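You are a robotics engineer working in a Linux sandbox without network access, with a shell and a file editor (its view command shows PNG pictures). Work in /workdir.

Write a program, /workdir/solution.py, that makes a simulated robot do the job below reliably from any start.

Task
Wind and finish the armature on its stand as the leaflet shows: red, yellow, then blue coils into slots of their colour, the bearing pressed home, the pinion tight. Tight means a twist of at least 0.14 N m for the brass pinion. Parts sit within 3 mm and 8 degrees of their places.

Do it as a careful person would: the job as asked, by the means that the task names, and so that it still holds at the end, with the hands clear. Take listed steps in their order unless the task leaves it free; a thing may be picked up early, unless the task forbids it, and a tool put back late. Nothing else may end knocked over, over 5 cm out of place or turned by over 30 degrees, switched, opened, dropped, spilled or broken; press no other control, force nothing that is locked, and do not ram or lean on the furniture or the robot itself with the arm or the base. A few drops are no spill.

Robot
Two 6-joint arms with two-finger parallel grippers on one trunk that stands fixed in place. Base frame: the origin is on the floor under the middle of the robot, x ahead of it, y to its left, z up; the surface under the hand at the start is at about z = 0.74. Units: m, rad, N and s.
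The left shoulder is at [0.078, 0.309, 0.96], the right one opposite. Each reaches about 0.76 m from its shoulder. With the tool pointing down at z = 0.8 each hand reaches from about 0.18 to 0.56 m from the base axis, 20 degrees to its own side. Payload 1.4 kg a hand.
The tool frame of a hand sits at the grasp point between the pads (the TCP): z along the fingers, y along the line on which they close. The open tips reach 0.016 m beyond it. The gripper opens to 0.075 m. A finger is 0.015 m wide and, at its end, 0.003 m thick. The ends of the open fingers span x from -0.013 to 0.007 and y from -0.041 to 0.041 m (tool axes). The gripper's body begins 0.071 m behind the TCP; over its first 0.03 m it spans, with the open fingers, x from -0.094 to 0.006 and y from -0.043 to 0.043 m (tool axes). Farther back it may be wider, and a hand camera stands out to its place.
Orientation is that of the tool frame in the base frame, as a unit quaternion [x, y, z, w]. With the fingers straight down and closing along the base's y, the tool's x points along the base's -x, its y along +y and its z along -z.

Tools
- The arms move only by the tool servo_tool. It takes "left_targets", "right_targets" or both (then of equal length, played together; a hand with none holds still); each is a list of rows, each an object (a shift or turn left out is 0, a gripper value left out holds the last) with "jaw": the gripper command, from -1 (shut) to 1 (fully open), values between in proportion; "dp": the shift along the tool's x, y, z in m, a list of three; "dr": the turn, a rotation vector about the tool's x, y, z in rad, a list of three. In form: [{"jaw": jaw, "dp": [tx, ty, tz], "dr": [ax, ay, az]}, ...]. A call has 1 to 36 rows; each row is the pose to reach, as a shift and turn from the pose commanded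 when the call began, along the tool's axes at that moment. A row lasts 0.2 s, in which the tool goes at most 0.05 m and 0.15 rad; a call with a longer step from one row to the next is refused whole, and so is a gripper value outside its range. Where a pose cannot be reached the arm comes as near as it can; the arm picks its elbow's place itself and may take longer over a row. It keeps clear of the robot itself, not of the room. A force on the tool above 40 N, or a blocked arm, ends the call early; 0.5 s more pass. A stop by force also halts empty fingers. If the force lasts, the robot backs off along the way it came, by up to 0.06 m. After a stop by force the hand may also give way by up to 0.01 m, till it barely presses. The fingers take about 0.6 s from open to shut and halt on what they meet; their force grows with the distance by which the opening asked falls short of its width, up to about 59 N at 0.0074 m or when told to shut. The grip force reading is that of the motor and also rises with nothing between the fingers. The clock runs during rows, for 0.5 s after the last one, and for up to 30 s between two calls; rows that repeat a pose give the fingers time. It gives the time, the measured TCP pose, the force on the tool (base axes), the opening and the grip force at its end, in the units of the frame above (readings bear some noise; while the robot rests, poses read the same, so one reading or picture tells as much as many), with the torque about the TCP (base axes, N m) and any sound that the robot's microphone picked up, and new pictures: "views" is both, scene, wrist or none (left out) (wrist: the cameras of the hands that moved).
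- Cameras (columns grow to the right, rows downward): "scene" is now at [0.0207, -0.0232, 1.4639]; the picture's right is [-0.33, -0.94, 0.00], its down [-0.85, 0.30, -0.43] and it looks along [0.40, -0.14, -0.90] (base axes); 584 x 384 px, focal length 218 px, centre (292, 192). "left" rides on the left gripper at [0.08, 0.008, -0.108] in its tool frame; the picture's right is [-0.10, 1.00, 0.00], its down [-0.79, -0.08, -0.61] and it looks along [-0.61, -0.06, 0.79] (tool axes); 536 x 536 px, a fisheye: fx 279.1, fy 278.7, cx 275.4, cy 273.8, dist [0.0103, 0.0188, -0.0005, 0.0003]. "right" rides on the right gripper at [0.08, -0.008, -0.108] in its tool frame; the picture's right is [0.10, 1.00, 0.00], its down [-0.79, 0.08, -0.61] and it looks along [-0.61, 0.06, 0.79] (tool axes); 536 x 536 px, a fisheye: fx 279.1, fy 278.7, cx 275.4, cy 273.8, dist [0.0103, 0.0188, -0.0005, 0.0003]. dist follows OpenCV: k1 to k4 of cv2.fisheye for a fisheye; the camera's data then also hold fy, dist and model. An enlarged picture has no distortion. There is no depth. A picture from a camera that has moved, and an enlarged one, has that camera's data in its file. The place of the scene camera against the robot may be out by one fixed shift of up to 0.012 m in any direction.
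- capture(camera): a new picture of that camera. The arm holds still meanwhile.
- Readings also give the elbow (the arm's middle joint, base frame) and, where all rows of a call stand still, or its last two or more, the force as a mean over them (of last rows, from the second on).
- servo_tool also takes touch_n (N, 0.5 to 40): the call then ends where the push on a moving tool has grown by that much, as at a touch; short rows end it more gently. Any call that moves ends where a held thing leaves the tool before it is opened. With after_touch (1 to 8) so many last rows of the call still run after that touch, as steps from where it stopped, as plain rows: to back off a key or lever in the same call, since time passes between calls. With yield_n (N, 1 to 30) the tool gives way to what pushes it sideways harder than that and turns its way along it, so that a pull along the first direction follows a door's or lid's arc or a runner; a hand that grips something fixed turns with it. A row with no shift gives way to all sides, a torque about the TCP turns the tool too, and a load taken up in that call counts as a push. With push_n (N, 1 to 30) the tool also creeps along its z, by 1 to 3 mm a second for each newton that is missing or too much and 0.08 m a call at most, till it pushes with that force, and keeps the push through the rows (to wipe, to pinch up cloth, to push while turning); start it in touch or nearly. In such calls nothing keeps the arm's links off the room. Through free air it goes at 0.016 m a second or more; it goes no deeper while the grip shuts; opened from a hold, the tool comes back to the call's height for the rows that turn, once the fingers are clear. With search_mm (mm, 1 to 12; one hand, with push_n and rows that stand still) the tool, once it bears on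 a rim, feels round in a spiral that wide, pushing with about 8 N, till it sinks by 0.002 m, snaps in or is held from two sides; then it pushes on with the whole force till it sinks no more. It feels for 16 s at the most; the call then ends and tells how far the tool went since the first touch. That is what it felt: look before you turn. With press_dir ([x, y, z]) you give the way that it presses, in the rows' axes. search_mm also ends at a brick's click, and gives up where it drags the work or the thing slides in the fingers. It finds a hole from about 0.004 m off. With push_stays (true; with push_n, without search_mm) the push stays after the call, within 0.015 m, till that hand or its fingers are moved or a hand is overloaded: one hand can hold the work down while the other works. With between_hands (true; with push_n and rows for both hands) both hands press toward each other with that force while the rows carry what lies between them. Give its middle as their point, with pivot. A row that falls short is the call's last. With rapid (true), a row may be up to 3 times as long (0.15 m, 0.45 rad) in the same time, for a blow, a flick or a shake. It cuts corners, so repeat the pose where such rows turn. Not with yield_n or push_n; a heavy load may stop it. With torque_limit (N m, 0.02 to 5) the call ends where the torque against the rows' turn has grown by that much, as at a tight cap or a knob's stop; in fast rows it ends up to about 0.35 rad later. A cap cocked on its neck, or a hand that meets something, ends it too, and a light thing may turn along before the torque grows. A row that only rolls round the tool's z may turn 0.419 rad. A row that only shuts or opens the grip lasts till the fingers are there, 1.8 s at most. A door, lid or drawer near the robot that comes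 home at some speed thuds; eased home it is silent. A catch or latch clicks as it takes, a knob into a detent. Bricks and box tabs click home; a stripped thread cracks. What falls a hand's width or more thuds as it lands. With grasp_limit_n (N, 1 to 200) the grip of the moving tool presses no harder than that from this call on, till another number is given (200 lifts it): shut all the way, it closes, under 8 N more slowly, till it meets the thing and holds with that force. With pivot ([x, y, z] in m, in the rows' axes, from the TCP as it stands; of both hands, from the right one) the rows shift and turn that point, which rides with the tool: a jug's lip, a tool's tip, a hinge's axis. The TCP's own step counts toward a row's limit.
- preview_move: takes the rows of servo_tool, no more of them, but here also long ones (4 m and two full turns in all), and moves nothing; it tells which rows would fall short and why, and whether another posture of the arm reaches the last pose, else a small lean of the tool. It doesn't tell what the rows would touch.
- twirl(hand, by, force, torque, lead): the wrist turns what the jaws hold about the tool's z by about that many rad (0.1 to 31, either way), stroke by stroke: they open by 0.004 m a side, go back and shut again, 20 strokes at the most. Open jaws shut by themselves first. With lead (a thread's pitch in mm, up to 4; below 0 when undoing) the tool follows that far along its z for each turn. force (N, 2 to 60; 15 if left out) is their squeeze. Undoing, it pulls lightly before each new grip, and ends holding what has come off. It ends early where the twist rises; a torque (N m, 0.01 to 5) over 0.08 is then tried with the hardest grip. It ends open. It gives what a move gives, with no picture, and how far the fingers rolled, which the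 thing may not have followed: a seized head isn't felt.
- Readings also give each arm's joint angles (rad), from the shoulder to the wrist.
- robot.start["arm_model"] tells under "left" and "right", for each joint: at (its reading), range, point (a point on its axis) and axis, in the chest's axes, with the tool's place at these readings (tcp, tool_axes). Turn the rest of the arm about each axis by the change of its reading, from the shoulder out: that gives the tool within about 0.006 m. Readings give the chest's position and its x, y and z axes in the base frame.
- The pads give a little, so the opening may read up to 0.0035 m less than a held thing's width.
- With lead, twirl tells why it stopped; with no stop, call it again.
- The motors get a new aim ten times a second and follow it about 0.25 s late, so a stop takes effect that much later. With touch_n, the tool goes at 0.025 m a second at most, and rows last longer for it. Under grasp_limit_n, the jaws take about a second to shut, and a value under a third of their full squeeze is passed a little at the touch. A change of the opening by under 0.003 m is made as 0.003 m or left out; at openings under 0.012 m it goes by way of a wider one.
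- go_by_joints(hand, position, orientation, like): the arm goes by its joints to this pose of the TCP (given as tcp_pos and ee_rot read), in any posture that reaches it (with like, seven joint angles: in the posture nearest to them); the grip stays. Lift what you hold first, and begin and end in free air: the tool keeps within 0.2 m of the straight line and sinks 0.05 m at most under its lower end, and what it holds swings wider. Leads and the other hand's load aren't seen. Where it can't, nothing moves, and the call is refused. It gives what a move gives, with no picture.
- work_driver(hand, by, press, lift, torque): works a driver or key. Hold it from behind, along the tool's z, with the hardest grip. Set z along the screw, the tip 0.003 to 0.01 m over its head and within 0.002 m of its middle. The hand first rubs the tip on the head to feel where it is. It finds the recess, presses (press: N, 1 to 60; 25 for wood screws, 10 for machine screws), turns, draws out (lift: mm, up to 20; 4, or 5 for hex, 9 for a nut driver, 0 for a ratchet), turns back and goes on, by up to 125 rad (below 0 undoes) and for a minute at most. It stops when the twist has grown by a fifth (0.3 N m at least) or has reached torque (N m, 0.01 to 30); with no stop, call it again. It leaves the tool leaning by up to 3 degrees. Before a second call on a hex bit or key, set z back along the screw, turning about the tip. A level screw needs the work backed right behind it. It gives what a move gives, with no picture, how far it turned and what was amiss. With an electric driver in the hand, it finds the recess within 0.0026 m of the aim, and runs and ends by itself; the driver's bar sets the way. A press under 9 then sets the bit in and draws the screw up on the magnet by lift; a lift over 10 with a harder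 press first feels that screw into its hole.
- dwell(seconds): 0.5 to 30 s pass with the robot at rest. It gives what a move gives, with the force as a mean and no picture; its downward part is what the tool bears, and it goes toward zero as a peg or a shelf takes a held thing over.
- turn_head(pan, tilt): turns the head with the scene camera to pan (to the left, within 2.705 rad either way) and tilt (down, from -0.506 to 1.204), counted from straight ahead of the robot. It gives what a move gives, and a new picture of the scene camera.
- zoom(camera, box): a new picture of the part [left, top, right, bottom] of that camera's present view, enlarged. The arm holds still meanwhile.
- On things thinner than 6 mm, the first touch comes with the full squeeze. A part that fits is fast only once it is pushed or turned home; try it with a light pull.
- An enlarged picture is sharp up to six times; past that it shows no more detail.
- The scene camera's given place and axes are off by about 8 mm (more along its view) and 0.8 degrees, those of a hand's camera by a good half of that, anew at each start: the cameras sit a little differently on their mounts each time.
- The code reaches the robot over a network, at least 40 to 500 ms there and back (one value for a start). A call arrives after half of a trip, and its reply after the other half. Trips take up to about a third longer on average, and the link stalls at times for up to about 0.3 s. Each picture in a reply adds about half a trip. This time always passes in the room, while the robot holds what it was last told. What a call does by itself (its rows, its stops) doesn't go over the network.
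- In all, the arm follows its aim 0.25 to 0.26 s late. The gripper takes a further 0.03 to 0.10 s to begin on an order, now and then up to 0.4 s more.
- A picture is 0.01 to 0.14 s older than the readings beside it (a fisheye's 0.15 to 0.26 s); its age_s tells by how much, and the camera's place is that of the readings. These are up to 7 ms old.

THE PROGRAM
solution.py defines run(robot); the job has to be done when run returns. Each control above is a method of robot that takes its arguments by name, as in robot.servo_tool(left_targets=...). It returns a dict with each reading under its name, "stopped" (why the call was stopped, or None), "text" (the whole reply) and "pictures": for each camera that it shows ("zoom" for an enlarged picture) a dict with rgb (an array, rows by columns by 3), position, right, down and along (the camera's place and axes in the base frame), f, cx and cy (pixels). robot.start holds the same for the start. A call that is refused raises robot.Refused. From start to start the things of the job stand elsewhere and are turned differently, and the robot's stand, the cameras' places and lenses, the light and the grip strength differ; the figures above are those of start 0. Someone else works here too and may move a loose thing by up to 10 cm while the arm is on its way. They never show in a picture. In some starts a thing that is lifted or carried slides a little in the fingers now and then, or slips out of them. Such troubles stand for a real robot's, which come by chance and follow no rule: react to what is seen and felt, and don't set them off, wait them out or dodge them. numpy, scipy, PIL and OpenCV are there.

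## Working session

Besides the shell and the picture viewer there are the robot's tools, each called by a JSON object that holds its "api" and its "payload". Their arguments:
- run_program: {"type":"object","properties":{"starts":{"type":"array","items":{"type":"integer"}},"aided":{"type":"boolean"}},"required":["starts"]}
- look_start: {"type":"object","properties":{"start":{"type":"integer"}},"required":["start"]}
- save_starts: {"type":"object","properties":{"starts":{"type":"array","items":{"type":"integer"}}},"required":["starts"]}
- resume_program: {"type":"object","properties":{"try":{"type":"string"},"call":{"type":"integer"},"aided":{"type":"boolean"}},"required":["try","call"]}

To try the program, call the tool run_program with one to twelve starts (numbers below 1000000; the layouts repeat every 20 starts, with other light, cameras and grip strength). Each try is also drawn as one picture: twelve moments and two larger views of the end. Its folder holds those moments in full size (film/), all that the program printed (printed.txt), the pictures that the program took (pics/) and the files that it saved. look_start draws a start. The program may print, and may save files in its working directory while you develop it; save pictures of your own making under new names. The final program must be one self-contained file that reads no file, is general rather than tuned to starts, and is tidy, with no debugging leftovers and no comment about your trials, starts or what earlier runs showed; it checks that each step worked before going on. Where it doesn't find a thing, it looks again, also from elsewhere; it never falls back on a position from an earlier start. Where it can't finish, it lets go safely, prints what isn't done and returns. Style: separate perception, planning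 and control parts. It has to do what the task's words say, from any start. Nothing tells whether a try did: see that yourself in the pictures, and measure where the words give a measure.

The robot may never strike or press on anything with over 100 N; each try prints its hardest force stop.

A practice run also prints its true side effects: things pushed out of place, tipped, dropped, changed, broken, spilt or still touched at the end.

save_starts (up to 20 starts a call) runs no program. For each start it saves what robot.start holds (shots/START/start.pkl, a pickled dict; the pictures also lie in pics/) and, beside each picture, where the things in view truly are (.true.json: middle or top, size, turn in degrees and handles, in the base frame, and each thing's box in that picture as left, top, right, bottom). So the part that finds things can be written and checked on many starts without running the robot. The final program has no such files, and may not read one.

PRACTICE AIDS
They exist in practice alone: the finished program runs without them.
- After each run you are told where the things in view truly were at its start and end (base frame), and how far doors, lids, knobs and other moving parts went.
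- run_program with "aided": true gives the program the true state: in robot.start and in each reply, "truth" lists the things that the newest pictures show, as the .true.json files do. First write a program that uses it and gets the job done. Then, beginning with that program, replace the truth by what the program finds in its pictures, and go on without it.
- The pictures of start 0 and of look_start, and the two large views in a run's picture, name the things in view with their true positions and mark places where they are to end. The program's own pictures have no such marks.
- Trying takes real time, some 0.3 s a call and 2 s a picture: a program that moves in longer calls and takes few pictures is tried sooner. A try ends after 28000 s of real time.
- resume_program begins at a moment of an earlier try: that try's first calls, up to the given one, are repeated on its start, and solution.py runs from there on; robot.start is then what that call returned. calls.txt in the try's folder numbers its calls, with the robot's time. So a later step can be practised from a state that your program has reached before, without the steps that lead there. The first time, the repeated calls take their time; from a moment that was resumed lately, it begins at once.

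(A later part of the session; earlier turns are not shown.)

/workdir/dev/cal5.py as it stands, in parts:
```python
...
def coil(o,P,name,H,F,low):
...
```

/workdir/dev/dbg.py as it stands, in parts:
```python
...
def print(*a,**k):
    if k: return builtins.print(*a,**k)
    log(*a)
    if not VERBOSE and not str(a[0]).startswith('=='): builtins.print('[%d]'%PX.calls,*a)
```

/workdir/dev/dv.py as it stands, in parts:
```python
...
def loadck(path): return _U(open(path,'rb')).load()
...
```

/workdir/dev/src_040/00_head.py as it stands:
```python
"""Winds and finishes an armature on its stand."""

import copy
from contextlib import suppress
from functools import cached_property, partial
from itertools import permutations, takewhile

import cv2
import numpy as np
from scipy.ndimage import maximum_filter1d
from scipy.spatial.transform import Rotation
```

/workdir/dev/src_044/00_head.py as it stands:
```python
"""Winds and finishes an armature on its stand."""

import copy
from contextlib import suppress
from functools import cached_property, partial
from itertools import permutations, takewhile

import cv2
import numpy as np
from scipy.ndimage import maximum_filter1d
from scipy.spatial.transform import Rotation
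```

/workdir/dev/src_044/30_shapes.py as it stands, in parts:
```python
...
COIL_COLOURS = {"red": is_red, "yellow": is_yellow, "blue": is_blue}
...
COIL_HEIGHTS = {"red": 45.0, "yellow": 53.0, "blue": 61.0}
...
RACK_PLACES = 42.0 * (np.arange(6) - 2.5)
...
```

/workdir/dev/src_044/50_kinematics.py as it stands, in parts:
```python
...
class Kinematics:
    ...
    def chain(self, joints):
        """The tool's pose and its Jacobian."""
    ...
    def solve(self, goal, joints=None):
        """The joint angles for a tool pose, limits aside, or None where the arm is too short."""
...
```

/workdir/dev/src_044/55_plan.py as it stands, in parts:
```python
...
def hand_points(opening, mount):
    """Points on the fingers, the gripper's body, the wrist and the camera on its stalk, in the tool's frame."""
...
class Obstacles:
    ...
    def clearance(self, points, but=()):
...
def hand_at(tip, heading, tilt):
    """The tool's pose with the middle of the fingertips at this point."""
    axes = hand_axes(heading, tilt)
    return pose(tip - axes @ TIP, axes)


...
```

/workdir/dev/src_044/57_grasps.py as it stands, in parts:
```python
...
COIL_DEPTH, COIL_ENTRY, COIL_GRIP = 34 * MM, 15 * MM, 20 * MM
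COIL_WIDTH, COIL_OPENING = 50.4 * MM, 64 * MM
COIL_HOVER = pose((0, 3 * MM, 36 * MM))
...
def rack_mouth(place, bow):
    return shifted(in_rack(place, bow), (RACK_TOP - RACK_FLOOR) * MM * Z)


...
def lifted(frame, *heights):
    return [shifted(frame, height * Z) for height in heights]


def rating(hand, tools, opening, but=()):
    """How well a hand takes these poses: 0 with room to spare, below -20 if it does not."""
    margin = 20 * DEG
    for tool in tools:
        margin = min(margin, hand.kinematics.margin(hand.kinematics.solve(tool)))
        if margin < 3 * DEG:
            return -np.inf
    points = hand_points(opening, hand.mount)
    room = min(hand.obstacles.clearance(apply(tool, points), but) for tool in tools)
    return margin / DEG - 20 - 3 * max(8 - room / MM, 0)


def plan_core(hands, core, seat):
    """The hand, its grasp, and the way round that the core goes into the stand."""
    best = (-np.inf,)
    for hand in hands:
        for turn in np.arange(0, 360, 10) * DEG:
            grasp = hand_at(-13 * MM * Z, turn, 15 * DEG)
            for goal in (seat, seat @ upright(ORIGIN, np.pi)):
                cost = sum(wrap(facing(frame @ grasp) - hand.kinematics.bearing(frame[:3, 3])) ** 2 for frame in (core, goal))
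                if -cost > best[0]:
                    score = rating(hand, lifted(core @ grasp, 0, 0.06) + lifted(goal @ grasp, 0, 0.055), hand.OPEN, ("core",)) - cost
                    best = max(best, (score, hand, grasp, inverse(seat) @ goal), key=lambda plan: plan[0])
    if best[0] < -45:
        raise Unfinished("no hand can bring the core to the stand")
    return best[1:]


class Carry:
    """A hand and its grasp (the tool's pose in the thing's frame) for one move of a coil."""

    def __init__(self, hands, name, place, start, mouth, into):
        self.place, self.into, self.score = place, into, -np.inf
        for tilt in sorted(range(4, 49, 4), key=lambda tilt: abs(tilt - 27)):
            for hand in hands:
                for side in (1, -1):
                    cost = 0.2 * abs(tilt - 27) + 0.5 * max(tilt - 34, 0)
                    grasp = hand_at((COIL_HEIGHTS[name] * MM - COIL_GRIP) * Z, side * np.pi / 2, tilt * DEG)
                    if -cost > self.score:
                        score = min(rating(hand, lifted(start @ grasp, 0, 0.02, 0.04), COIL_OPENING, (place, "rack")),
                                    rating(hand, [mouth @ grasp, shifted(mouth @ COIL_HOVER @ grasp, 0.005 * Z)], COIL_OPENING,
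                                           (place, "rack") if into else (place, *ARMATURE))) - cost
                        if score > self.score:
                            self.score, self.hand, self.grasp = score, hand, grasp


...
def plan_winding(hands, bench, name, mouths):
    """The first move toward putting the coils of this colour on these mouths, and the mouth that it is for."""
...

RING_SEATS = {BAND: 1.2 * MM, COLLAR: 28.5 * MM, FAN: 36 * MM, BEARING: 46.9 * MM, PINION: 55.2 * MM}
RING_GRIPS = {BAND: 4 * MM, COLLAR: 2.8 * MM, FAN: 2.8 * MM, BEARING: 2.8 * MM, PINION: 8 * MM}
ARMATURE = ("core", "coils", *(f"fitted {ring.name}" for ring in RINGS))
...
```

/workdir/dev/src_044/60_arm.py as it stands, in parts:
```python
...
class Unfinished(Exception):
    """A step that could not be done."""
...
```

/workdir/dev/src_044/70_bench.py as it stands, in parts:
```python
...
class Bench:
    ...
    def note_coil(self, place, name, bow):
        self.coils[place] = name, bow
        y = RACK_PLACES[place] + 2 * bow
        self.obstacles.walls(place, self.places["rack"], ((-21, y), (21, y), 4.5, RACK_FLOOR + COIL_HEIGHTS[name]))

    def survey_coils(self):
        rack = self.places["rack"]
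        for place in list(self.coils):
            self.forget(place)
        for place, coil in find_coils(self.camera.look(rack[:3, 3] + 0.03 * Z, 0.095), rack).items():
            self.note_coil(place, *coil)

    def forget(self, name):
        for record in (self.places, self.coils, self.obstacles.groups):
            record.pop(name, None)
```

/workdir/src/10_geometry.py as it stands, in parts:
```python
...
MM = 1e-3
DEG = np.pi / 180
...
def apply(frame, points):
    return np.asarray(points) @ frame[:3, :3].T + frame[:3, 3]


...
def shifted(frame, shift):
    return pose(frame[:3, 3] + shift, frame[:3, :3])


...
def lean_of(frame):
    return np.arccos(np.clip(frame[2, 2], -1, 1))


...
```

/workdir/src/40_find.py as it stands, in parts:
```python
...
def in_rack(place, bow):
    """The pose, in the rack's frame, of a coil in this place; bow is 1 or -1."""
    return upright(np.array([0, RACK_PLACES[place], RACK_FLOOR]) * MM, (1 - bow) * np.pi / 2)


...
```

```bash
cd /workdir && cat > dev/t.py <<'E'
exec(open('/workdir/dev/dv.py').read())
rows=[]
for d in sorted(glob.glob('/workdir/runs/04[045]_*')):
    f=open(d+'/moves.pkl','rb')
    while True:
        try: c,side,q0,path,q1,leads,w,learn,aim=pickle.load(f)
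        except EOFError: break
        rows.append((d[-11:],c,side,q0,path,q1,leads,w,aim))
pickle.dump(rows,open('/tmp/rows.pkl','wb'))
print(len(rows))
edges=[0.4,0.55,0.65,0.75,0.9,1.1,1.4,1.8,2.5]
for side in ('left','right'):
  for a,b in zip(edges,edges[1:]):
    R=[r for r in rows if a<r[5][2]<b and r[2]==side and r[7]==0]
    st=np.array([r[5][2]-r[3][2] for r in R if np.abs(r[4][:,2]-r[3][2]).max()<1e-3])*1e3
    up=np.array([r[5]-r[4][-1] for r in R if r[4][-1,2]-r[3][2]>0.01 and len(r[4])>1 and r[4][-1,2]>r[4][-2,2]])*1e3
    dn=np.array([r[5]-r[4][-1] for r in R if r[4][-1,2]-r[3][2]<-0.01 and len(r[4])>1 and r[4][-1,2]<r[4][-2,2]])*1e3
    f=lambda x:'%3d %5.1f±%4.1f'%(len(x),x.mean(),x.std()) if len(x) else '  0           '
    print(side[0],a,b,'stay',f(st),'| up',f(up[:,2]) if len(up) else '','| down',f(dn[:,2]) if len(dn) else '')
E
python3 dev/t.py
```

```text
7466
l 0.4 0.55 stay   6 -20.6± 7.9 | up  | down   3  35.1±43.4
l 0.55 0.65 stay   7 -11.9±17.1 | up   2  -6.7± 7.2 | down   5  -4.3±19.0
l 0.65 0.75 stay   3  -2.4±13.1 | up   9  -3.3± 7.1 | down  15  -6.1± 8.3
l 0.75 0.9 stay  68  -0.8± 4.4 | up  65   0.2± 7.2 | down  50  -2.7±10.4
l 0.9 1.1 stay 143  -0.4± 1.7 | up 219  -1.1± 7.4 | down 127  -1.2± 7.7
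l 1.1 1.4 stay  64  -0.1± 1.1 | up 321   0.1± 6.0 | down 241  -2.4± 5.8
l 1.4 1.8 stay   2   0.2± 0.6 | up 204   0.0± 5.7 | down 106  -2.0± 6.0
l 1.8 2.5 stay   0            | up  11  -1.2± 2.3 | down 
r 0.4 0.55 stay   0            | up  | down   5  21.9±23.9
r 0.55 0.65 stay   0            | up   2   1.7± 4.6 | down   1  -8.4± 0.0
r 0.65 0.75 stay   0            | up   2  -0.7± 0.4 | down  18   2.6±13.3
r 0.75 0.9 stay  32  -1.0± 3.0 | up  27   1.7± 7.6 | down 121  -2.1±10.0
r 0.9 1.1 stay 615  -0.2± 1.9 | up 103   1.1± 7.7 | down 184   0.7± 8.3
r 1.1 1.4 stay 1157  -0.2± 1.0 | up 244  -1.8± 5.9 | down 220  -0.4± 5.8
r 1.4 1.8 stay 755  -0.0± 0.6 | up 475  -1.3± 4.8 | down 241   0.5± 5.5
r 1.8 2.5 stay  95  -0.1± 0.4 | up 437   0.4± 4.1 | down 164   1.3± 5.4
```

```bash
cd /workdir && cat > dev/t.py <<'E'
exec(open('/workdir/dev/dv.py').read())
rows=pickle.load(open('/tmp/rows.pkl','rb'))
calls,job=loadck('/workdir/runs/045_start38/ck_prepare.pkl'); K={h.side:h.as_read for h in job.hands}
for run in sorted({r[0] for r in rows if r[0].startswith('045')}):
  for side in ('left','right'):
    A,b,J=[],[],[]
    for _,c,sd,q0,path,q1,leads,w,aim in [r for r in rows if r[0]==run and r[2]==side and r[7]==0]:
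        if len(path)<3: continue
        tool,jac=K[side].chain(q1); Ji=np.linalg.inv(jac); rise=jac[2]
        for j in range(4):
            s=int(np.sign(path[-1,j]-path[-2,j]))
            if abs(path[-1,j]-q0[j])>0.03 and s*(path[-1,j]-q0[j])>0 and abs(path[-1,j]-path[-2,j])>2e-4:
                lead=leads[s][j]-(q1[j]-path[-1,j])
                if abs(q1[j]-path[-1,j])>0.04: continue
                row=np.zeros(14); row[j]=s; row[4+j]=1; row[8:11]=Ji[j,:3]; row[11:]=Ji[j,3:]-np.cross(Ji[j,:3],tool[:3,3]-K[side].points[0])
                A.append(row); b.append(lead); J.append(j)
    if len(b)<100: continue
    A,b,J=np.array(A),np.array(b),np.array(J)
    x0=np.linalg.lstsq(A[:,:8],b,rcond=None)[0]; x1=np.linalg.lstsq(A[:,:11],b,rcond=None)[0]
    r0,r1=b-A[:,:8]@x0,b-A[:,:11]@x1
    print(run,side[0],len(b),'bias',np.round(x0[4:8]*1e3,1),'->',np.round(x1[4:8]*1e3,1),'e',np.round(x1[8:]*1e3,1),'rms',[round(r0[J==j].std()*1e3,1) for j in (1,2,3)],[round(r1[J==j].std()*1e3,1) for j in (1,2,3)])
E
python3 dev/t.py | sed 's/np.float64//g'
```

```text
045_start29 r 164 bias [-3.5 -6.2 -3.  -1.9] -> [-2.6 -7.  -9.8  4.4] e [-0.3 -0.3 -1.4] rms [(3.9), (5.4), (4.7)] [(3.9), (4.9), (4.5)]
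045_start31 r 157 bias [-2.6 -5.2 -3.8 -2. ] -> [-1.1 -2.  -6.7 -2.6] e [-0.6 -0.4  0.6] rms [(4.9), (4.2), (4.3)] [(4.3), (4.3), (4.1)]
045_start32 l 106 bias [-0.8 -5.6 -5.6  0.7] -> [-0.9 -6.   2.  -6. ] e [ 0.5 -0.   1.5] rms [(2.5), (6.1), (4.8)] [(2.4), (5.8), (4.9)]
045_start32 r 198 bias [-2.6 -3.8 -5.7 -0.3] -> [-0.4 -3.7 -3.5 -3.1] e [ 0.3 -1.   0.6] rms [(3.6), (5.9), (5.7)] [(3.2), (5.3), (5.7)]
045_start33 l 105 bias [-1.6 -6.8 -1.2 -2.7] -> [-0.4 -3.8 -4.3 -3.4] e [-0.4  0.5  0.8] rms [(3.7), (5.4), (4.3)] [(3.1), (5.3), (4.4)]
045_start33 r 169 bias [-2.5 -5.2 -2.6 -2.3] -> [-2.1 -4.8 -5.  -0.5] e [-0.2 -0.1 -0.3] rms [(3.2), (4.0), (4.6)] [(3.1), (4.1), (4.5)]
045_start34 l 103 bias [-3.7 -7.7 -3.8 -2.2] -> [ -4.1  -4.9 -16.1   7.7] e [-1.1 -0.3 -1.8] rms [(9.0), (6.2), (5.6)] [(7.9), (6.5), (5.6)]
045_start34 r 166 bias [-3.6 -5.2 -3.2 -0.5] -> [-2.6 -4.6  0.4 -4.5] e [ 0.3 -0.5  1. ] rms [(4.0), (4.0), (4.4)] [(3.6), (4.0), (4.2)]
045_start35 r 166 bias [-0.5 -6.3 -2.1 -3.5] -> [-0.1 -4.7 -2.9 -4.3] e [-0.3 -0.1  0.5] rms [(4.8), (6.2), (4.7)] [(4.5), (6.3), (4.6)]
045_start36 r 161 bias [-3.5 -3.3 -5.5 -0.9] -> [-3.  -3.  -5.8 -1. ] e [-0.  -0.2  0.1] rms [(3.2), (4.4), (4.1)] [(3.0), (4.5), (4.1)]
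045_start37 r 169 bias [-2.2 -5.8 -2.3 -1.3] -> [-1.6 -5.2 -5.6  0.9] e [-0.3 -0.2 -0.4] rms [(3.6), (3.6), (3.7)] [(3.5), (3.5), (3.6)]
045_start38 r 163 bias [-2.9 -3.9 -4.  -2.1] -> [-3.  -5.2 -5.8  0.7] e [ 0.1 -0.  -0.8] rms [(4.1), (5.6), (4.2)] [(4.4), (5.3), (4.1)]
045_start42 r 169 bias [-2.8 -3.9 -3.1 -3.5] -> [-1.6 -2.8 -2.7 -5.2] e [ 0.  -0.5  0.5] rms [(4.0), (4.4), (4.5)] [(3.8), (4.3), (4.5)]
```

```bash
cd /workdir && for d in runs/045_start*; do echo ${d: -7} $(grep -h -- "--- \(red\|yellow\|blue\)" $d/log.txt | sed 's/\[[0-9]*\] --- //; s/None//; s/, /,/; s/yellow/Y/; s/red/R/; s/blue/B/; s/left/l/; s/right/r/' | tr -s ' ' | tr '\n' '|'); done; sed -n '/^\[21[0-9]\]/,/^\[24[0-9]\]/p' runs/045_start36/log.txt | cut -c1-150 | head -24; grep -B6 -A8 "trying" runs/045_start35/log.txt | cut -c1-150
```

```text
start29 R 0 0 r 28 -0.2|R 1 0 l 36 -6.1|Y 2 0 r 44 -8.6|Y 3 (0,-1) 0 l 12 -11.7|Y 0 0 r 28 -0.8|B 4 0 l 32 -1.0|B 5 0 l 32 -8.4|
start30 R 0 0 r 28 -0.2|R 1 0 l 36 -3.1|Y 2 0 r 44 -8.4|Y 3 (0,-1) 0 l 4 -16.5|
start31 R 0 0 r 28 -0.4|R 1 0 l 36 -4.1|Y 2 0 r 44 -8.8|Y 3 (0,-1) 0 l 8 -14.1|Y 0 0 r 32 -1.0|B 4 0 l 32 -1.0|B 5 (2,-1) 0 l 8 -3.8|B 2 0 l 36 -2.8|
start32 R 1 1 l 36 -7.7|R 0 0 r 44 -9.8|Y 2 (0,1) 0 l 28 -0.2|Y 0 0 r 44 -9.8|Y 3 (0,-1) 0 l 12 -14.2|Y 0 0 r 44 -9.8|B 4 0 l 32 -1.8|B 5 (2,-1) 0 l 12 -3.4|B 2 0 l 36 -2.8|
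start33 R 1 0 r 36 -3.9|R 0 0 l 36 -10.1|Y 2 (1,1) 0 l 28 -0.2|Y 1 0 r 36 -4.5|Y 3 (1,-1) 0 l 12 -9.8|Y 1 0 r 36 -4.5|B 4 0 l 36 -2.8|B 5 (1,-1) 0 l 20 -1.4|B 1 0 l 36 -4.6|
start34 R 1 0 r 40 -6.7|R 0 0 l 36 -14.6|Y 2 (0,1) 0 l 28 -0.2|Y 0 0 r 32 -5.1|Y 3 (1,-1) 0 l 16 -11.3|Y 1 0 r 40 -7.2|B 4 0 l 36 -2.8|B 5 (4,-1) 0 l 12 -4.1|B 4 0 l 40 -5.6|
start35 R 0 1 l 36 -4.3|R 1 0 r 36 -6.1|Y 2 (0,1) 0 l 28 -0.2|Y 0 0 r 32 -4.2|Y 3 (0,-1) 0 l 8 -11.5|Y 0 0 r 32 -4.2|B 4 0 l 32 -1.0|B 5 0 l 32 -10.2|
start36 R 1 0 r 36 -2.8|R 0 0 l 36 -14.4|Y 2 0 r 44 -8.4|Y 3 (1,-1) 0 l 12 -13.5|Y 1 0 r 36 -2.8|B 4 0 l 36 -2.8|B 5 (4,-1) 0 l 12 -5.6|B 4 0 l 40 -5.6|
start37 R 1 1 l 36 -4.8|R 0 0 r 36 -5.2|Y 2 (0,1) 0 l 28 -0.2|Y 0 0 r 32 -2.3|Y 3 (0,-1) 0 l 8 -11.6|Y 0 0 r 32 -2.3|B 4 0 l 32 -1.0|B 5 0 l 32 -10.3|
start38 R 0 0 r 28 -0.2|R 1 0 l 36 -7.2|Y 2 0 r 44 -8.5|Y 3 (0,-1) 0 l 12 -12.5|Y 0 0 r 28 -0.7|B 4 0 l 32 -1.1|B 5 0 l 32 -10.3|
start39
start42 R 1 0 r 40 -5.6|R 0 0 l 36 -8.0|Y 2 (1,1) 0 l 28 -0.2|Y 1 0 r 40 -5.7|Y 3 (1,-1) 0 l 12 -9.2|Y 1 0 r 40 -5.7|B 4 0 l 32 -2.5|B 5 0 l 32 -9.6|
[212]   in hand 0.96 [-0.1  0.2 -0.8] [1.4 0.6 0.1]
[212]   coil in mouth [-0.4 -6.8 27.4] [-3.2  0.2 -0.1]
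[214]   in hand 0.96 [-0. -0. -0.] [-0.  0.  0.]
[214]   coil in mouth [-0.4 -1.7 17.2] [-0.5 -0.4 -0. ]
[216]   in hand 0.86 [-0.1  0.1  0. ] [0.1 0.1 0.2]
[216]   coil in mouth [-0.1  0.8  9.6] [0.  0.4 0.3]
[218]   in hand 0.75 [-0.  0.  0.] [-0.  -0.1  0.3]
[218]   coil in mouth [-2.5 -2.2  3.9] [-0.1 -0.   0.6]
[221]   in hand 0.79 [ 0.   0.1 -0. ] [ 0.2  0.1 -1.4]
[221]   coil in mouth [0.1 0.6 5.5] [ 0.4 -0.5 -1.4]
[223]   in hand 0.61 [0. 0. 0.] [ 0.   0.  -0.5]
[223]   coil in mouth [  0.2   0.1 -14.2] [-0.1 -0.4 -0.6]
[225]   coil seated 0.29 [-0.2  0.9 -0.7] [-3.1  0.1  1. ]
[225] trying again: the blue coil is not down in its slots
[231]   found band [ 455.7 -381.7  740. ] 0.83 0.97
[232]   found fan [ 443.7 -272.8  740. ] 0.86 1.00
[233]   found bearing [ 371.5 -266.   740. ] 0.89 0.78
[234]   found pinion [ 379.4 -390.1  740. ] 0.77 0.94
[236]   found collar [299.9 -93.5 740. ] 0.93 0.93
[240]   found rack [490.  139.2 740. ] 0.54 0.97
[301]   on shaft 0.40 [ 0.4  0.3 28.3] core [ 1.1 -0.8 -0.2] [-0.   0.4 -0.4]
[303]   on shaft 0.11 [-0.1  1.3 39.7] core [ 1.  -0.8 -0.1] [ 0.   0.3 -0.3]
[305]   on shaft 0.10 [-1.   1.5 58.2] core [ 1.  -0.8 -0.2] [-0.   0.4 -0.4]
[307]   on shaft 0.39 [ 0.3  0.2 28.5] core [ 1.1 -0.7 -0.3] [-0.   0.4 -0.4]
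[308] == checkpoint collar call 308
[308] --- fan right 20 -9 26
[310] trying again: the fan is not seen where it should be
[316]   found fan [ 378.  -349.3  740. ] 0.95 1.00
[317]   found bearing [ 328.8 -426.3  740. ] 0.86 0.79
[318]   found pinion [ 507.8 -474.8  740. ] 0.84 0.90
[318] --- fan right 20 -7 26
[320]   ring at [ 379.7 -348.8  737.4] 0.8
[322]   ring at [ 379.7 -348.5  737.4] 0.6
[323]   at ring [ 1.5 -0.1  1. ] [-0.  -0.2  0. ] dq [ 3.8 -5.9 -3.8 -0.5  8.   7.3] F [-2.8  0.1  0.6] w 71.7
[326]   in hand 0.83 [ 0.1 -0.   0.2] [ 0.4  1.2 -0. ]
```

```bash
cd /workdir && sed -n '/^\[133\]/,/^\[151\]/p' runs/045_start30/replies.txt | grep -v "^right\|chest\|head\|left_ee\|left_torque\|left_width\|left_finger\|left_elbow\|allow a turn\|left_tcp" | cut -c1-200 | paste -sd' ' | sed 's/\[1[0-9][0-9]\] /\n&/g' | cut -c1-330; cat runs/045_start3*/replies.txt | grep -v "^\[\|^left_\|^right_\|^chest\|^head\|^clock\|allow a turn\|times;" | sed 's/[0-9.-]\+/N/g' | sort | uniq -c | sort -rn | head
```

```text
[133] servo_tool {'left_targets': 6} clock: 291.6 left_force: [-11.2, 8.3, -2.3] left_joint angles: [0.604, 1.169, 0.0, 0.595, 1.255, 1.489, -0.852] 
[134] zoom {'camera': 'left', 'box': [175, 149, 356, 330]} 2.66 times; it has an f, cx and cy of its own 
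[135] servo_tool {'left_targets': 6} clock: 294.1 left_force: [-9.1, 6.4, -1.1] left_joint angles: [0.602, 1.168, 0.0, 0.63, 1.243, 1.482, -0.852] 
[136] zoom {'camera': 'left', 'box': [178, 151, 360, 333]} 2.66 times; it has an f, cx and cy of its own 
[137] servo_tool {'left_targets': 6} clock: 296.6 left_force: [-1.4, 1.1, -1.3] left_joint angles: [0.604, 1.169, 0.0, 0.646, 1.241, 1.492, -0.852] 
[138] servo_tool {'left_targets': 6} clock: 298.6 left_force: [-7.1, 6.1, -1.6] left_joint angles: [0.606, 1.154, 0.0, 0.661, 1.223, 1.494, -0.85] 
[139] servo_tool {'left_targets': 6} clock: 300.6 left_force: [-5.4, 4.4, -0.7] left_joint angles: [0.606, 1.152, 0.0, 0.635, 1.225, 1.494, -0.85] 
[140] servo_tool {'left_targets': 6} clock: 302.5 left_force: [3.0, -2.2, 0.8] left_joint angles: [0.606, 1.154, 0.0, 0.606, 1.271, 1.494, -0.85] 
[141] servo_tool {'left_targets': 6} clock: 304.5 left_force: [2.1, -1.1, 0.7] left_joint angles: [0.606, 1.15, 0.0, 0.597, 1.292, 1.494, -0.852] 
[142] servo_tool {'left_targets': 6} clock: 306.6 left_force: [0.2, 0.1, -0.2] left_joint angles: [0.606, 1.145, 0.0, 0.606, 1.293, 1.494, -0.852] 
[143] servo_tool {'left_targets': 6} clock: 308.5 left_force: [3.4, -2.2, 0.6] left_joint angles: [0.606, 1.145, 0.0, 0.578, 1.3, 1.494, -0.85] 
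[144] servo_tool {'left_targets': 6} clock: 310.5 left_force: [1.3, -0.9, 0.7] left_joint angles: [0.606, 1.14, 0.0, 0.562, 1.33, 1.494, -0.85] 
[145] servo_tool {'left_targets': 6} clock: 312.4 left_force: [4.9, -2.9, 1.7] left_joint angles: [0.606, 1.14, 0.0, 0.541, 1.347, 1.494, -0.85] 
[146] servo_tool {'left_targets': 6} clock: 314.4 left_force: [3.3, -0.4, 1.5] left_joint angles: [0.606, 1.136, 0.0, 0.518, 1.36, 1.494, -0.85] 
[147] servo_tool {'left_targets': 6} clock: 316.4 left_force: [-10.3, 6.7, -2.2] left_joint angles: [0.606, 1.121, 0.0, 0.499, 1.347, 1.494, -0.85] 
[148] servo_tool {'left_targets': 6} clock: 318.4 left_force: [8.1, -4.9, -0.3] left_joint angles: [0.606, 1.14, 0.0, 0.494, 1.365, 1.494, -0.85] 
[149] servo_tool {'left_targets': 6} clock: 320.6 left_force: [-0.1, 2.7, -0.3] left_joint angles: [0.607, 1.138, 0.0, 0.469, 1.353, 1.494, -0.85] 
[150] servo_tool {'left_targets': 6} clock: 322.5 left_force: [-8.3, 6.8, -0.7] left_joint angles: [0.607, 1.117, 0.0, 0.438, 1.328, 1.494, -0.85] 
[151] zoom {'camera': 'left', 'box': [160, 120, 320, 281]}
     13 stops so far: N, the hardest at N N
      8 heard: snap
      1 stopped in row N (left hand): the force on the tool passed its limit at N N (the readings are from after the stop); the commanded pose is now the measured one
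```

```bash
cd /workdir && cat > dev/t_plan3.py <<'E'
exec(open('/workdir/dev/dv.py').read())
import time
def detail(hand,tools,but):
    qs=np.array([hand.kinematics.solve(t) for t in tools]); k=hand.kinematics
    m=np.minimum(qs-k.low,k.high-qs); m[:,2]=9; j=np.unravel_index(m.argmin(),m.shape)[1]
    pts=hand_points(COIL_OPENING,hand.mount); room=min(hand.obstacles.clearance(apply(t,pts),but) for t in tools)
    return 'J%d %2.0f q3 %.2f r%2.0f'%(j+1,m.min()/DEG,qs[:,2].min(),room/MM)
for d in sorted(glob.glob('/workdir/runs/%s*'%sys.argv[1]))[:int(sys.argv[2])]:
    if not os.path.exists(d+'/ck_mount_core.pkl'): continue
    calls,job=loadck(d+'/ck_mount_core.pkl'); b=job.bench; t0=time.time(); print(d[-7:])
    for name in COIL_COLOURS:
        mouths=job.mouths[name]
        while mouths:
            c,k=plan_winding(job.hands,b,name,mouths); rack=b.places['rack']; start=rack@in_rack(c.place,b.coils[c.place][1])
            end=rack@rack_mouth(*c.into) if c.into else b.places['core']@mouths[k]
            print('   ',name[0],c.place,c.into or '      ',c.hand.side[0],'%2d %5.1f'%(round(180-lean_of(c.grasp)/DEG),c.score),'|',detail(c.hand,lifted(start@c.grasp,0,.02,.04),(c.place,'rack')),'|',detail(c.hand,[end@c.grasp,end@COIL_HOVER@c.grasp],(c.place,'rack',*ARMATURE)))
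            b.forget(c.place)
            if c.into: b.note_coil(c.into[0],name,c.into[1])
            else: del mouths[k]
    print('    %.0f s'%(time.time()-t0))
E
python3 dev/t_plan3.py 045_start3 5
```

```text
start30
    r 0        r 28  -0.2 | J4 38 q3 0.95 r 8 | J4 48 q3 1.58 r86
    r 1        l 36  -3.1 | J4 51 q3 1.47 r12 | J4 37 q3 0.95 r86
    y 2        r 44  -8.4 | J5 52 q3 0.94 r35 | J5 59 q3 1.88 r93
    y 3 (0, -1) l  4 -16.5 | J6  8 q3 1.40 r15 | J4 13 q3 0.60 r76
    y 0        r 28  -0.4 | J4 36 q3 0.93 r 8 | J4 45 q3 1.61 r94
    b 4        l 32  -1.0 | J4 38 q3 1.50 r21 | J4 44 q3 1.07 r102
    b 5        l 28 -12.9 | J6  7 q3 1.35 r155 | J4 29 q3 0.65 r102
    30 s
start31
    r 0        r 28  -0.4 | J4 38 q3 0.93 r13 | J4 49 q3 1.58 r86
    r 1        l 36  -4.1 | J4 49 q3 1.44 r12 | J4 35 q3 0.92 r86
    y 2        r 44  -8.8 | J5 52 q3 0.92 r30 | J5 58 q3 1.88 r93
    y 3 (0, -1) l  8 -14.1 | J6 10 q3 1.33 r17 | J4 16 q3 0.68 r77
    y 0        r 32  -1.0 | J4 42 q3 1.02 r13 | J4 51 q3 1.69 r94
    b 4        l 32  -1.0 | J4 36 q3 1.46 r21 | J4 43 q3 1.04 r102
    b 5 (2, -1) l  8  -3.8 | J6 21 q3 1.42 r136 | J4 26 q3 1.11 r118
    b 2        l 36  -2.8 | J4 44 q3 1.46 r123 | J4 48 q3 1.06 r102
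    29 s
start32
    r 1        l 36  -7.7 | J4 45 q3 1.37 r12 | J4 30 q3 0.81 r86
    r 0        r 44  -9.8 | J4 49 q3 1.12 r 8 | J5 67 q3 1.85 r85
    y 2 (0, 1) l 28  -0.2 | J4 37 q3 1.34 r24 | J4 35 q3 1.13 r56
    y 0        r 44  -9.8 | J4 47 q3 1.11 r 8 | J5 60 q3 1.78 r93
    y 3 (0, -1) l 12 -14.2 | J6  9 q3 1.22 r19 | J4 16 q3 0.69 r79
    y 0        r 44  -9.8 | J4 47 q3 1.11 r 8 | J5 59 q3 1.84 r93
    b 4        l 32  -1.8 | J4 32 q3 1.40 r21 | J4 38 q3 0.93 r102
    b 5 (2, -1) l 12  -3.4 | J6 20 q3 1.34 r193 | J4 24 q3 1.09 r138
    b 2        l 36  -2.8 | J4 40 q3 1.40 r144 | J4 43 q3 0.96 r102
    61 s
start33
    r 1        r 36  -3.9 | J4 43 q3 0.90 r10 | J4 59 q3 1.74 r86
    r 0        l 36 -10.1 | J4 44 q3 1.25 r14 | J4 27 q3 0.73 r86
    y 2 (1, 1) l 28  -0.2 | J4 36 q3 1.30 r24 | J4 34 q3 1.20 r53
    y 1        r 36  -4.5 | J4 42 q3 0.88 r10 | J4 54 q3 1.68 r94
    y 3 (1, -1) l 12  -9.8 | J6 13 q3 1.17 r19 | J4 19 q3 0.87 r89
    y 1        r 36  -4.5 | J4 42 q3 0.88 r10 | J4 55 q3 1.75 r94
    b 4        l 36  -2.8 | J6 30 q3 1.39 r19 | J4 45 q3 1.07 r102
    b 5 (1, -1) l 20  -1.4 | J6 20 q3 1.26 r167 | J4 25 q3 1.02 r117
    b 1        l 36  -4.6 | J4 41 q3 1.31 r112 | J4 41 q3 0.90 r102
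    51 s
start34
    r 1        r 40  -6.7 | J4 45 q3 0.92 r 8 | J4 63 q3 1.80 r86
    r 0        l 36 -14.6 | J4 39 q3 1.16 r13 | J4 22 q3 0.60 r86
    y 2 (0, 1) l 28  -0.2 | J4 31 q3 1.22 r24 | J4 27 q3 0.97 r58
    y 0        r 32  -5.1 | J4 35 q3 0.89 r 7 | J4 47 q3 1.56 r94
    y 3 (1, -1) l 16 -11.3 | J4 11 q3 1.02 r21 | J4 17 q3 0.85 r76
    y 1        r 40  -7.2 | J4 44 q3 0.90 r 8 | J4 58 q3 1.80 r94
    b 4        l 36  -2.8 | J4 27 q3 1.31 r19 | J4 40 q3 0.98 r102
    b 5 (4, -1) l 12  -4.1 | J4 19 q3 1.23 r157 | J4 20 q3 1.16 r154
    b 4        l 40  -5.6 | J6 26 q3 1.32 r158 | J4 46 q3 1.00 r101
    55 s
```

```bash
cd /workdir && python3 - <<'E'
def sub(path,old,new,count=1):
    s=open(path).read(); assert s.count(old)>=1,(path,old); open(path,'w').write(s.replace(old,new,count))
def between(path,a,b,new):
    s=open(path).read(); i=s.index(a); j=s.index(b,i); open(path,'w').write(s[:i]+new+s[j:])
P='src/57_grasps.py'
between(P,'def rating(','def plan_core','''def rating(hand, tools, opening, but=()):
    """How well a hand takes these poses: 0 with room to spare, less near a limit, an obstacle or a stretched elbow."""
    margin, elbow = 20 * DEG, 1.0
    for tool in tools:
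        joints = hand.kinematics.solve(tool)
        margin = min(margin, hand.kinematics.margin(joints))
        if margin < 3 * DEG:
            return -np.inf
        elbow = min(elbow, joints[2])
    points = hand_points(opening, hand.mount)
    room = min(hand.obstacles.clearance(apply(tool, points), but) for tool in tools)
    return -0.5 * (20 - margin / DEG) - 150 * (1 - elbow) ** 2 - 3 * max(8 - room / MM, 0)


''')
between(P,'class Carry:','RING_SEATS =','''Carry = namedtuple("Carry", "score hand grasp place into")


def coil_grasp(name, side, tilt):
    return hand_at((COIL_HEIGHTS[name] * MM - COIL_GRIP) * Z, side * np.pi / 2, tilt * DEG)


def plan_coil(hands, bench, place, mouths):
    """For each mouth, the score and the carries that bring a coil there: at once, or by way of free places in the rack."""
    name, bow = bench.coils[place]

    @cache
    def ease(hand, station, side, tilt):
        grasp = coil_grasp(name, side, tilt)
        if isinstance(station, int):
            mouth = bench.places["core"] @ mouths[station]
            return rating(hand, [mouth @ grasp, shifted(mouth @ COIL_HOVER @ grasp, 0.005 * Z)], COIL_OPENING, (place, *ARMATURE))
        if station[1] < 0:
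            return ease(hand, (station[0], 1), -side, tilt)
        return rating(hand, lifted(bench.places["rack"] @ in_rack(*station) @ grasp, 0, 0.02, 0.055), COIL_OPENING, (place, "rack"))

    def extend(routes, end):
        best = -np.inf, []
        for (start, (score, carries)), hand, side, tilt in product(routes.items(), hands, (1, -1), range(4, 49, 4)):
            score += ease(hand, start, side, tilt) - 8 - 0.2 * abs(tilt - 27) - 0.5 * max(tilt - 34, 0)
            if score > best[0] and score + ease(hand, end, side, tilt) > best[0]:
                score += ease(hand, end, side, tilt)
                best = score, carries + [Carry(score, hand, coil_grasp(name, side, tilt), start[0], end)]
        return best

    routes = first = {(place, bow): (0.0, [])}
    for _ in range(2):
        routes = {end: extend(routes, end) for end in product(bench.free_places() | {place}, (1, -1))} | first
    return [extend(routes, k) for k in range(len(mouths))]


def plan_winding(hands, bench, name, mouths):
    """The carries for the coil of this colour that goes first; the last one ends at the index of its mouth."""
    plans = [plan_coil(hands, bench, place, mouths) for place, coil in bench.coils.items() if coil[0] == name]
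    pairings = [[plan[k] for plan, k in zip(plans, order)] for order in permutations(range(len(mouths)))]
    score, carries = max(max(pairings, key=lambda pairing: sum(plan[0] for plan in pairing)), key=lambda plan: plan[0])
    if score < -90:
        raise Unfinished(f"no hand can bring a {name} coil to its slots")
    return carries


''')
sub('src/00_head.py','''from contextlib import suppress
from functools import cached_property, partial
from itertools import permutations, takewhile''','''from collections import namedtuple
from contextlib import suppress
from functools import cache, cached_property, partial
from itertools import permutations, product, takewhile''')
sub('src/70_bench.py','''    def survey_coils(self):''','''    def free_places(self):
        return set(range(len(RACK_PLACES))) - set(self.coils)

    def survey_coils(self):''')
s=open('dev/t_plan3.py').read()
s=s.replace("c,k=plan_winding(job.hands,b,name,mouths); rack=b.places['rack']; start","cs=cs or plan_winding(job.hands,b,name,mouths); c=cs.pop(0); k=c.into; c=c._replace(into=None if isinstance(k,int) else k); rack=b.places['rack']; start").replace("mouths=job.mouths[name]","mouths=job.mouths[name]; cs=[]")
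open('dev/t_plan3.py','w').write(s)
E
python3 --version; python3 dev/t_plan3.py 045_start3 5
```

```text
Python 3.13.15
start30
    r 0        r 28  -9.9 | J4 38 q3 0.95 r 8 | J4 48 q3 1.58 r86
    r 1        l 36 -11.8 | J4 51 q3 1.47 r12 | J4 37 q3 0.95 r86
    y 2        r 44 -18.0 | J5 52 q3 0.94 r35 | J5 59 q3 1.88 r93
    y 3 (1, -1) l  8 -18.7 | J6  6 q3 1.37 r17 | J4 26 q3 1.01 r95
    y 1        r 36 -31.8 | J4 44 q3 0.93 r12 | J4 56 q3 1.78 r94
    b 4        l 32  -9.0 | J4 38 q3 1.50 r21 | J4 44 q3 1.07 r102
    b 5        l 32 -19.8 | J6  5 q3 1.32 r148 | J4 41 q3 0.90 r102
    8 s
start31
    r 0        r 32  -9.0 | J4 44 q3 1.04 r13 | J4 55 q3 1.68 r86
    r 1        l 36 -13.2 | J4 49 q3 1.44 r12 | J4 35 q3 0.92 r86
    y 2 (0, 1) l 28  -8.2 | J4 42 q3 1.40 r24 | J4 40 q3 1.21 r54
    y 0        r 32 -17.3 | J4 42 q3 1.02 r13 | J4 51 q3 1.62 r94
    y 3 (0, -1) l 20 -17.5 | J6  4 q3 1.19 r24 | J4 32 q3 1.03 r76
    y 0        r 32 -26.5 | J4 42 q3 1.02 r13 | J4 51 q3 1.69 r94
    b 4        l 32  -9.0 | J4 36 q3 1.46 r21 | J4 43 q3 1.04 r102
    b 5        l 36 -18.0 | J6  6 q3 1.24 r127 | J4 48 q3 1.06 r102
    8 s
start32
    r 0        r 44 -17.8 | J4 49 q3 1.12 r 8 | J5 67 q3 1.85 r85
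    r 1        l 36 -20.5 | J4 45 q3 1.37 r12 | J4 30 q3 0.81 r86
    y 2 (0, 1) l 28  -8.2 | J4 37 q3 1.34 r24 | J4 35 q3 1.13 r56
    y 0        r 44 -26.0 | J4 47 q3 1.11 r 8 | J5 60 q3 1.78 r93
    y 3 (0, -1) l 20 -17.5 | J6  5 q3 1.11 r24 | J4 26 q3 0.93 r77
    y 0        r 44 -35.3 | J4 47 q3 1.11 r 8 | J5 59 q3 1.84 r93
    b 4        l 32 -10.6 | J4 32 q3 1.40 r21 | J4 38 q3 0.93 r102
    b 5        l 36 -18.2 | J6  7 q3 1.17 r141 | J4 43 q3 0.96 r102
    9 s
start33
    r 1        r 40 -13.6 | J4 50 q3 1.02 r 9 | J4 65 q3 1.83 r86
    r 0        l 36 -27.7 | J4 44 q3 1.25 r14 | J4 27 q3 0.73 r86
    y 2        r 48 -19.2 | J5 51 q3 1.01 r32 | J5 58 q3 1.93 r93
    y 3 (1, -1) l 16 -14.7 | J6 11 q3 1.12 r21 | J4 23 q3 0.97 r80
    y 1        r 40 -28.4 | J4 48 q3 1.00 r 9 | J4 60 q3 1.83 r94
    b 4        l 36 -10.8 | J6 30 q3 1.39 r19 | J4 45 q3 1.07 r102
    b 5        l 36 -20.1 | J4 10 q3 1.11 r135 | J4 41 q3 0.90 r102
    9 s
start34
    r 0        r 40 -15.4 | J4 48 q3 1.11 r 7 | J4 63 q3 1.80 r86
    r 1        l 40 -42.0 | J4 42 q3 1.30 r 2 | J4 31 q3 0.81 r86
    y 2        r 48 -22.2 | J5 52 q3 0.91 r27 | J5 60 q3 1.90 r93
    y 3 (1, -1) l 20 -18.9 | J4  7 q3 0.95 r24 | J4 21 q3 0.94 r68
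    y 1        r 40 -37.2 | J4 44 q3 0.90 r 8 | J4 58 q3 1.80 r94
    b 4        l 36 -11.0 | J4 27 q3 1.31 r19 | J4 40 q3 0.98 r102
    b 5 (3, -1) l 16 -13.0 | J4 17 q3 1.20 r155 | J4 21 q3 1.11 r151
    b 3        l 40 -26.6 | J4 32 q3 1.33 r148 | J4 46 q3 1.00 r101
    9 s
```

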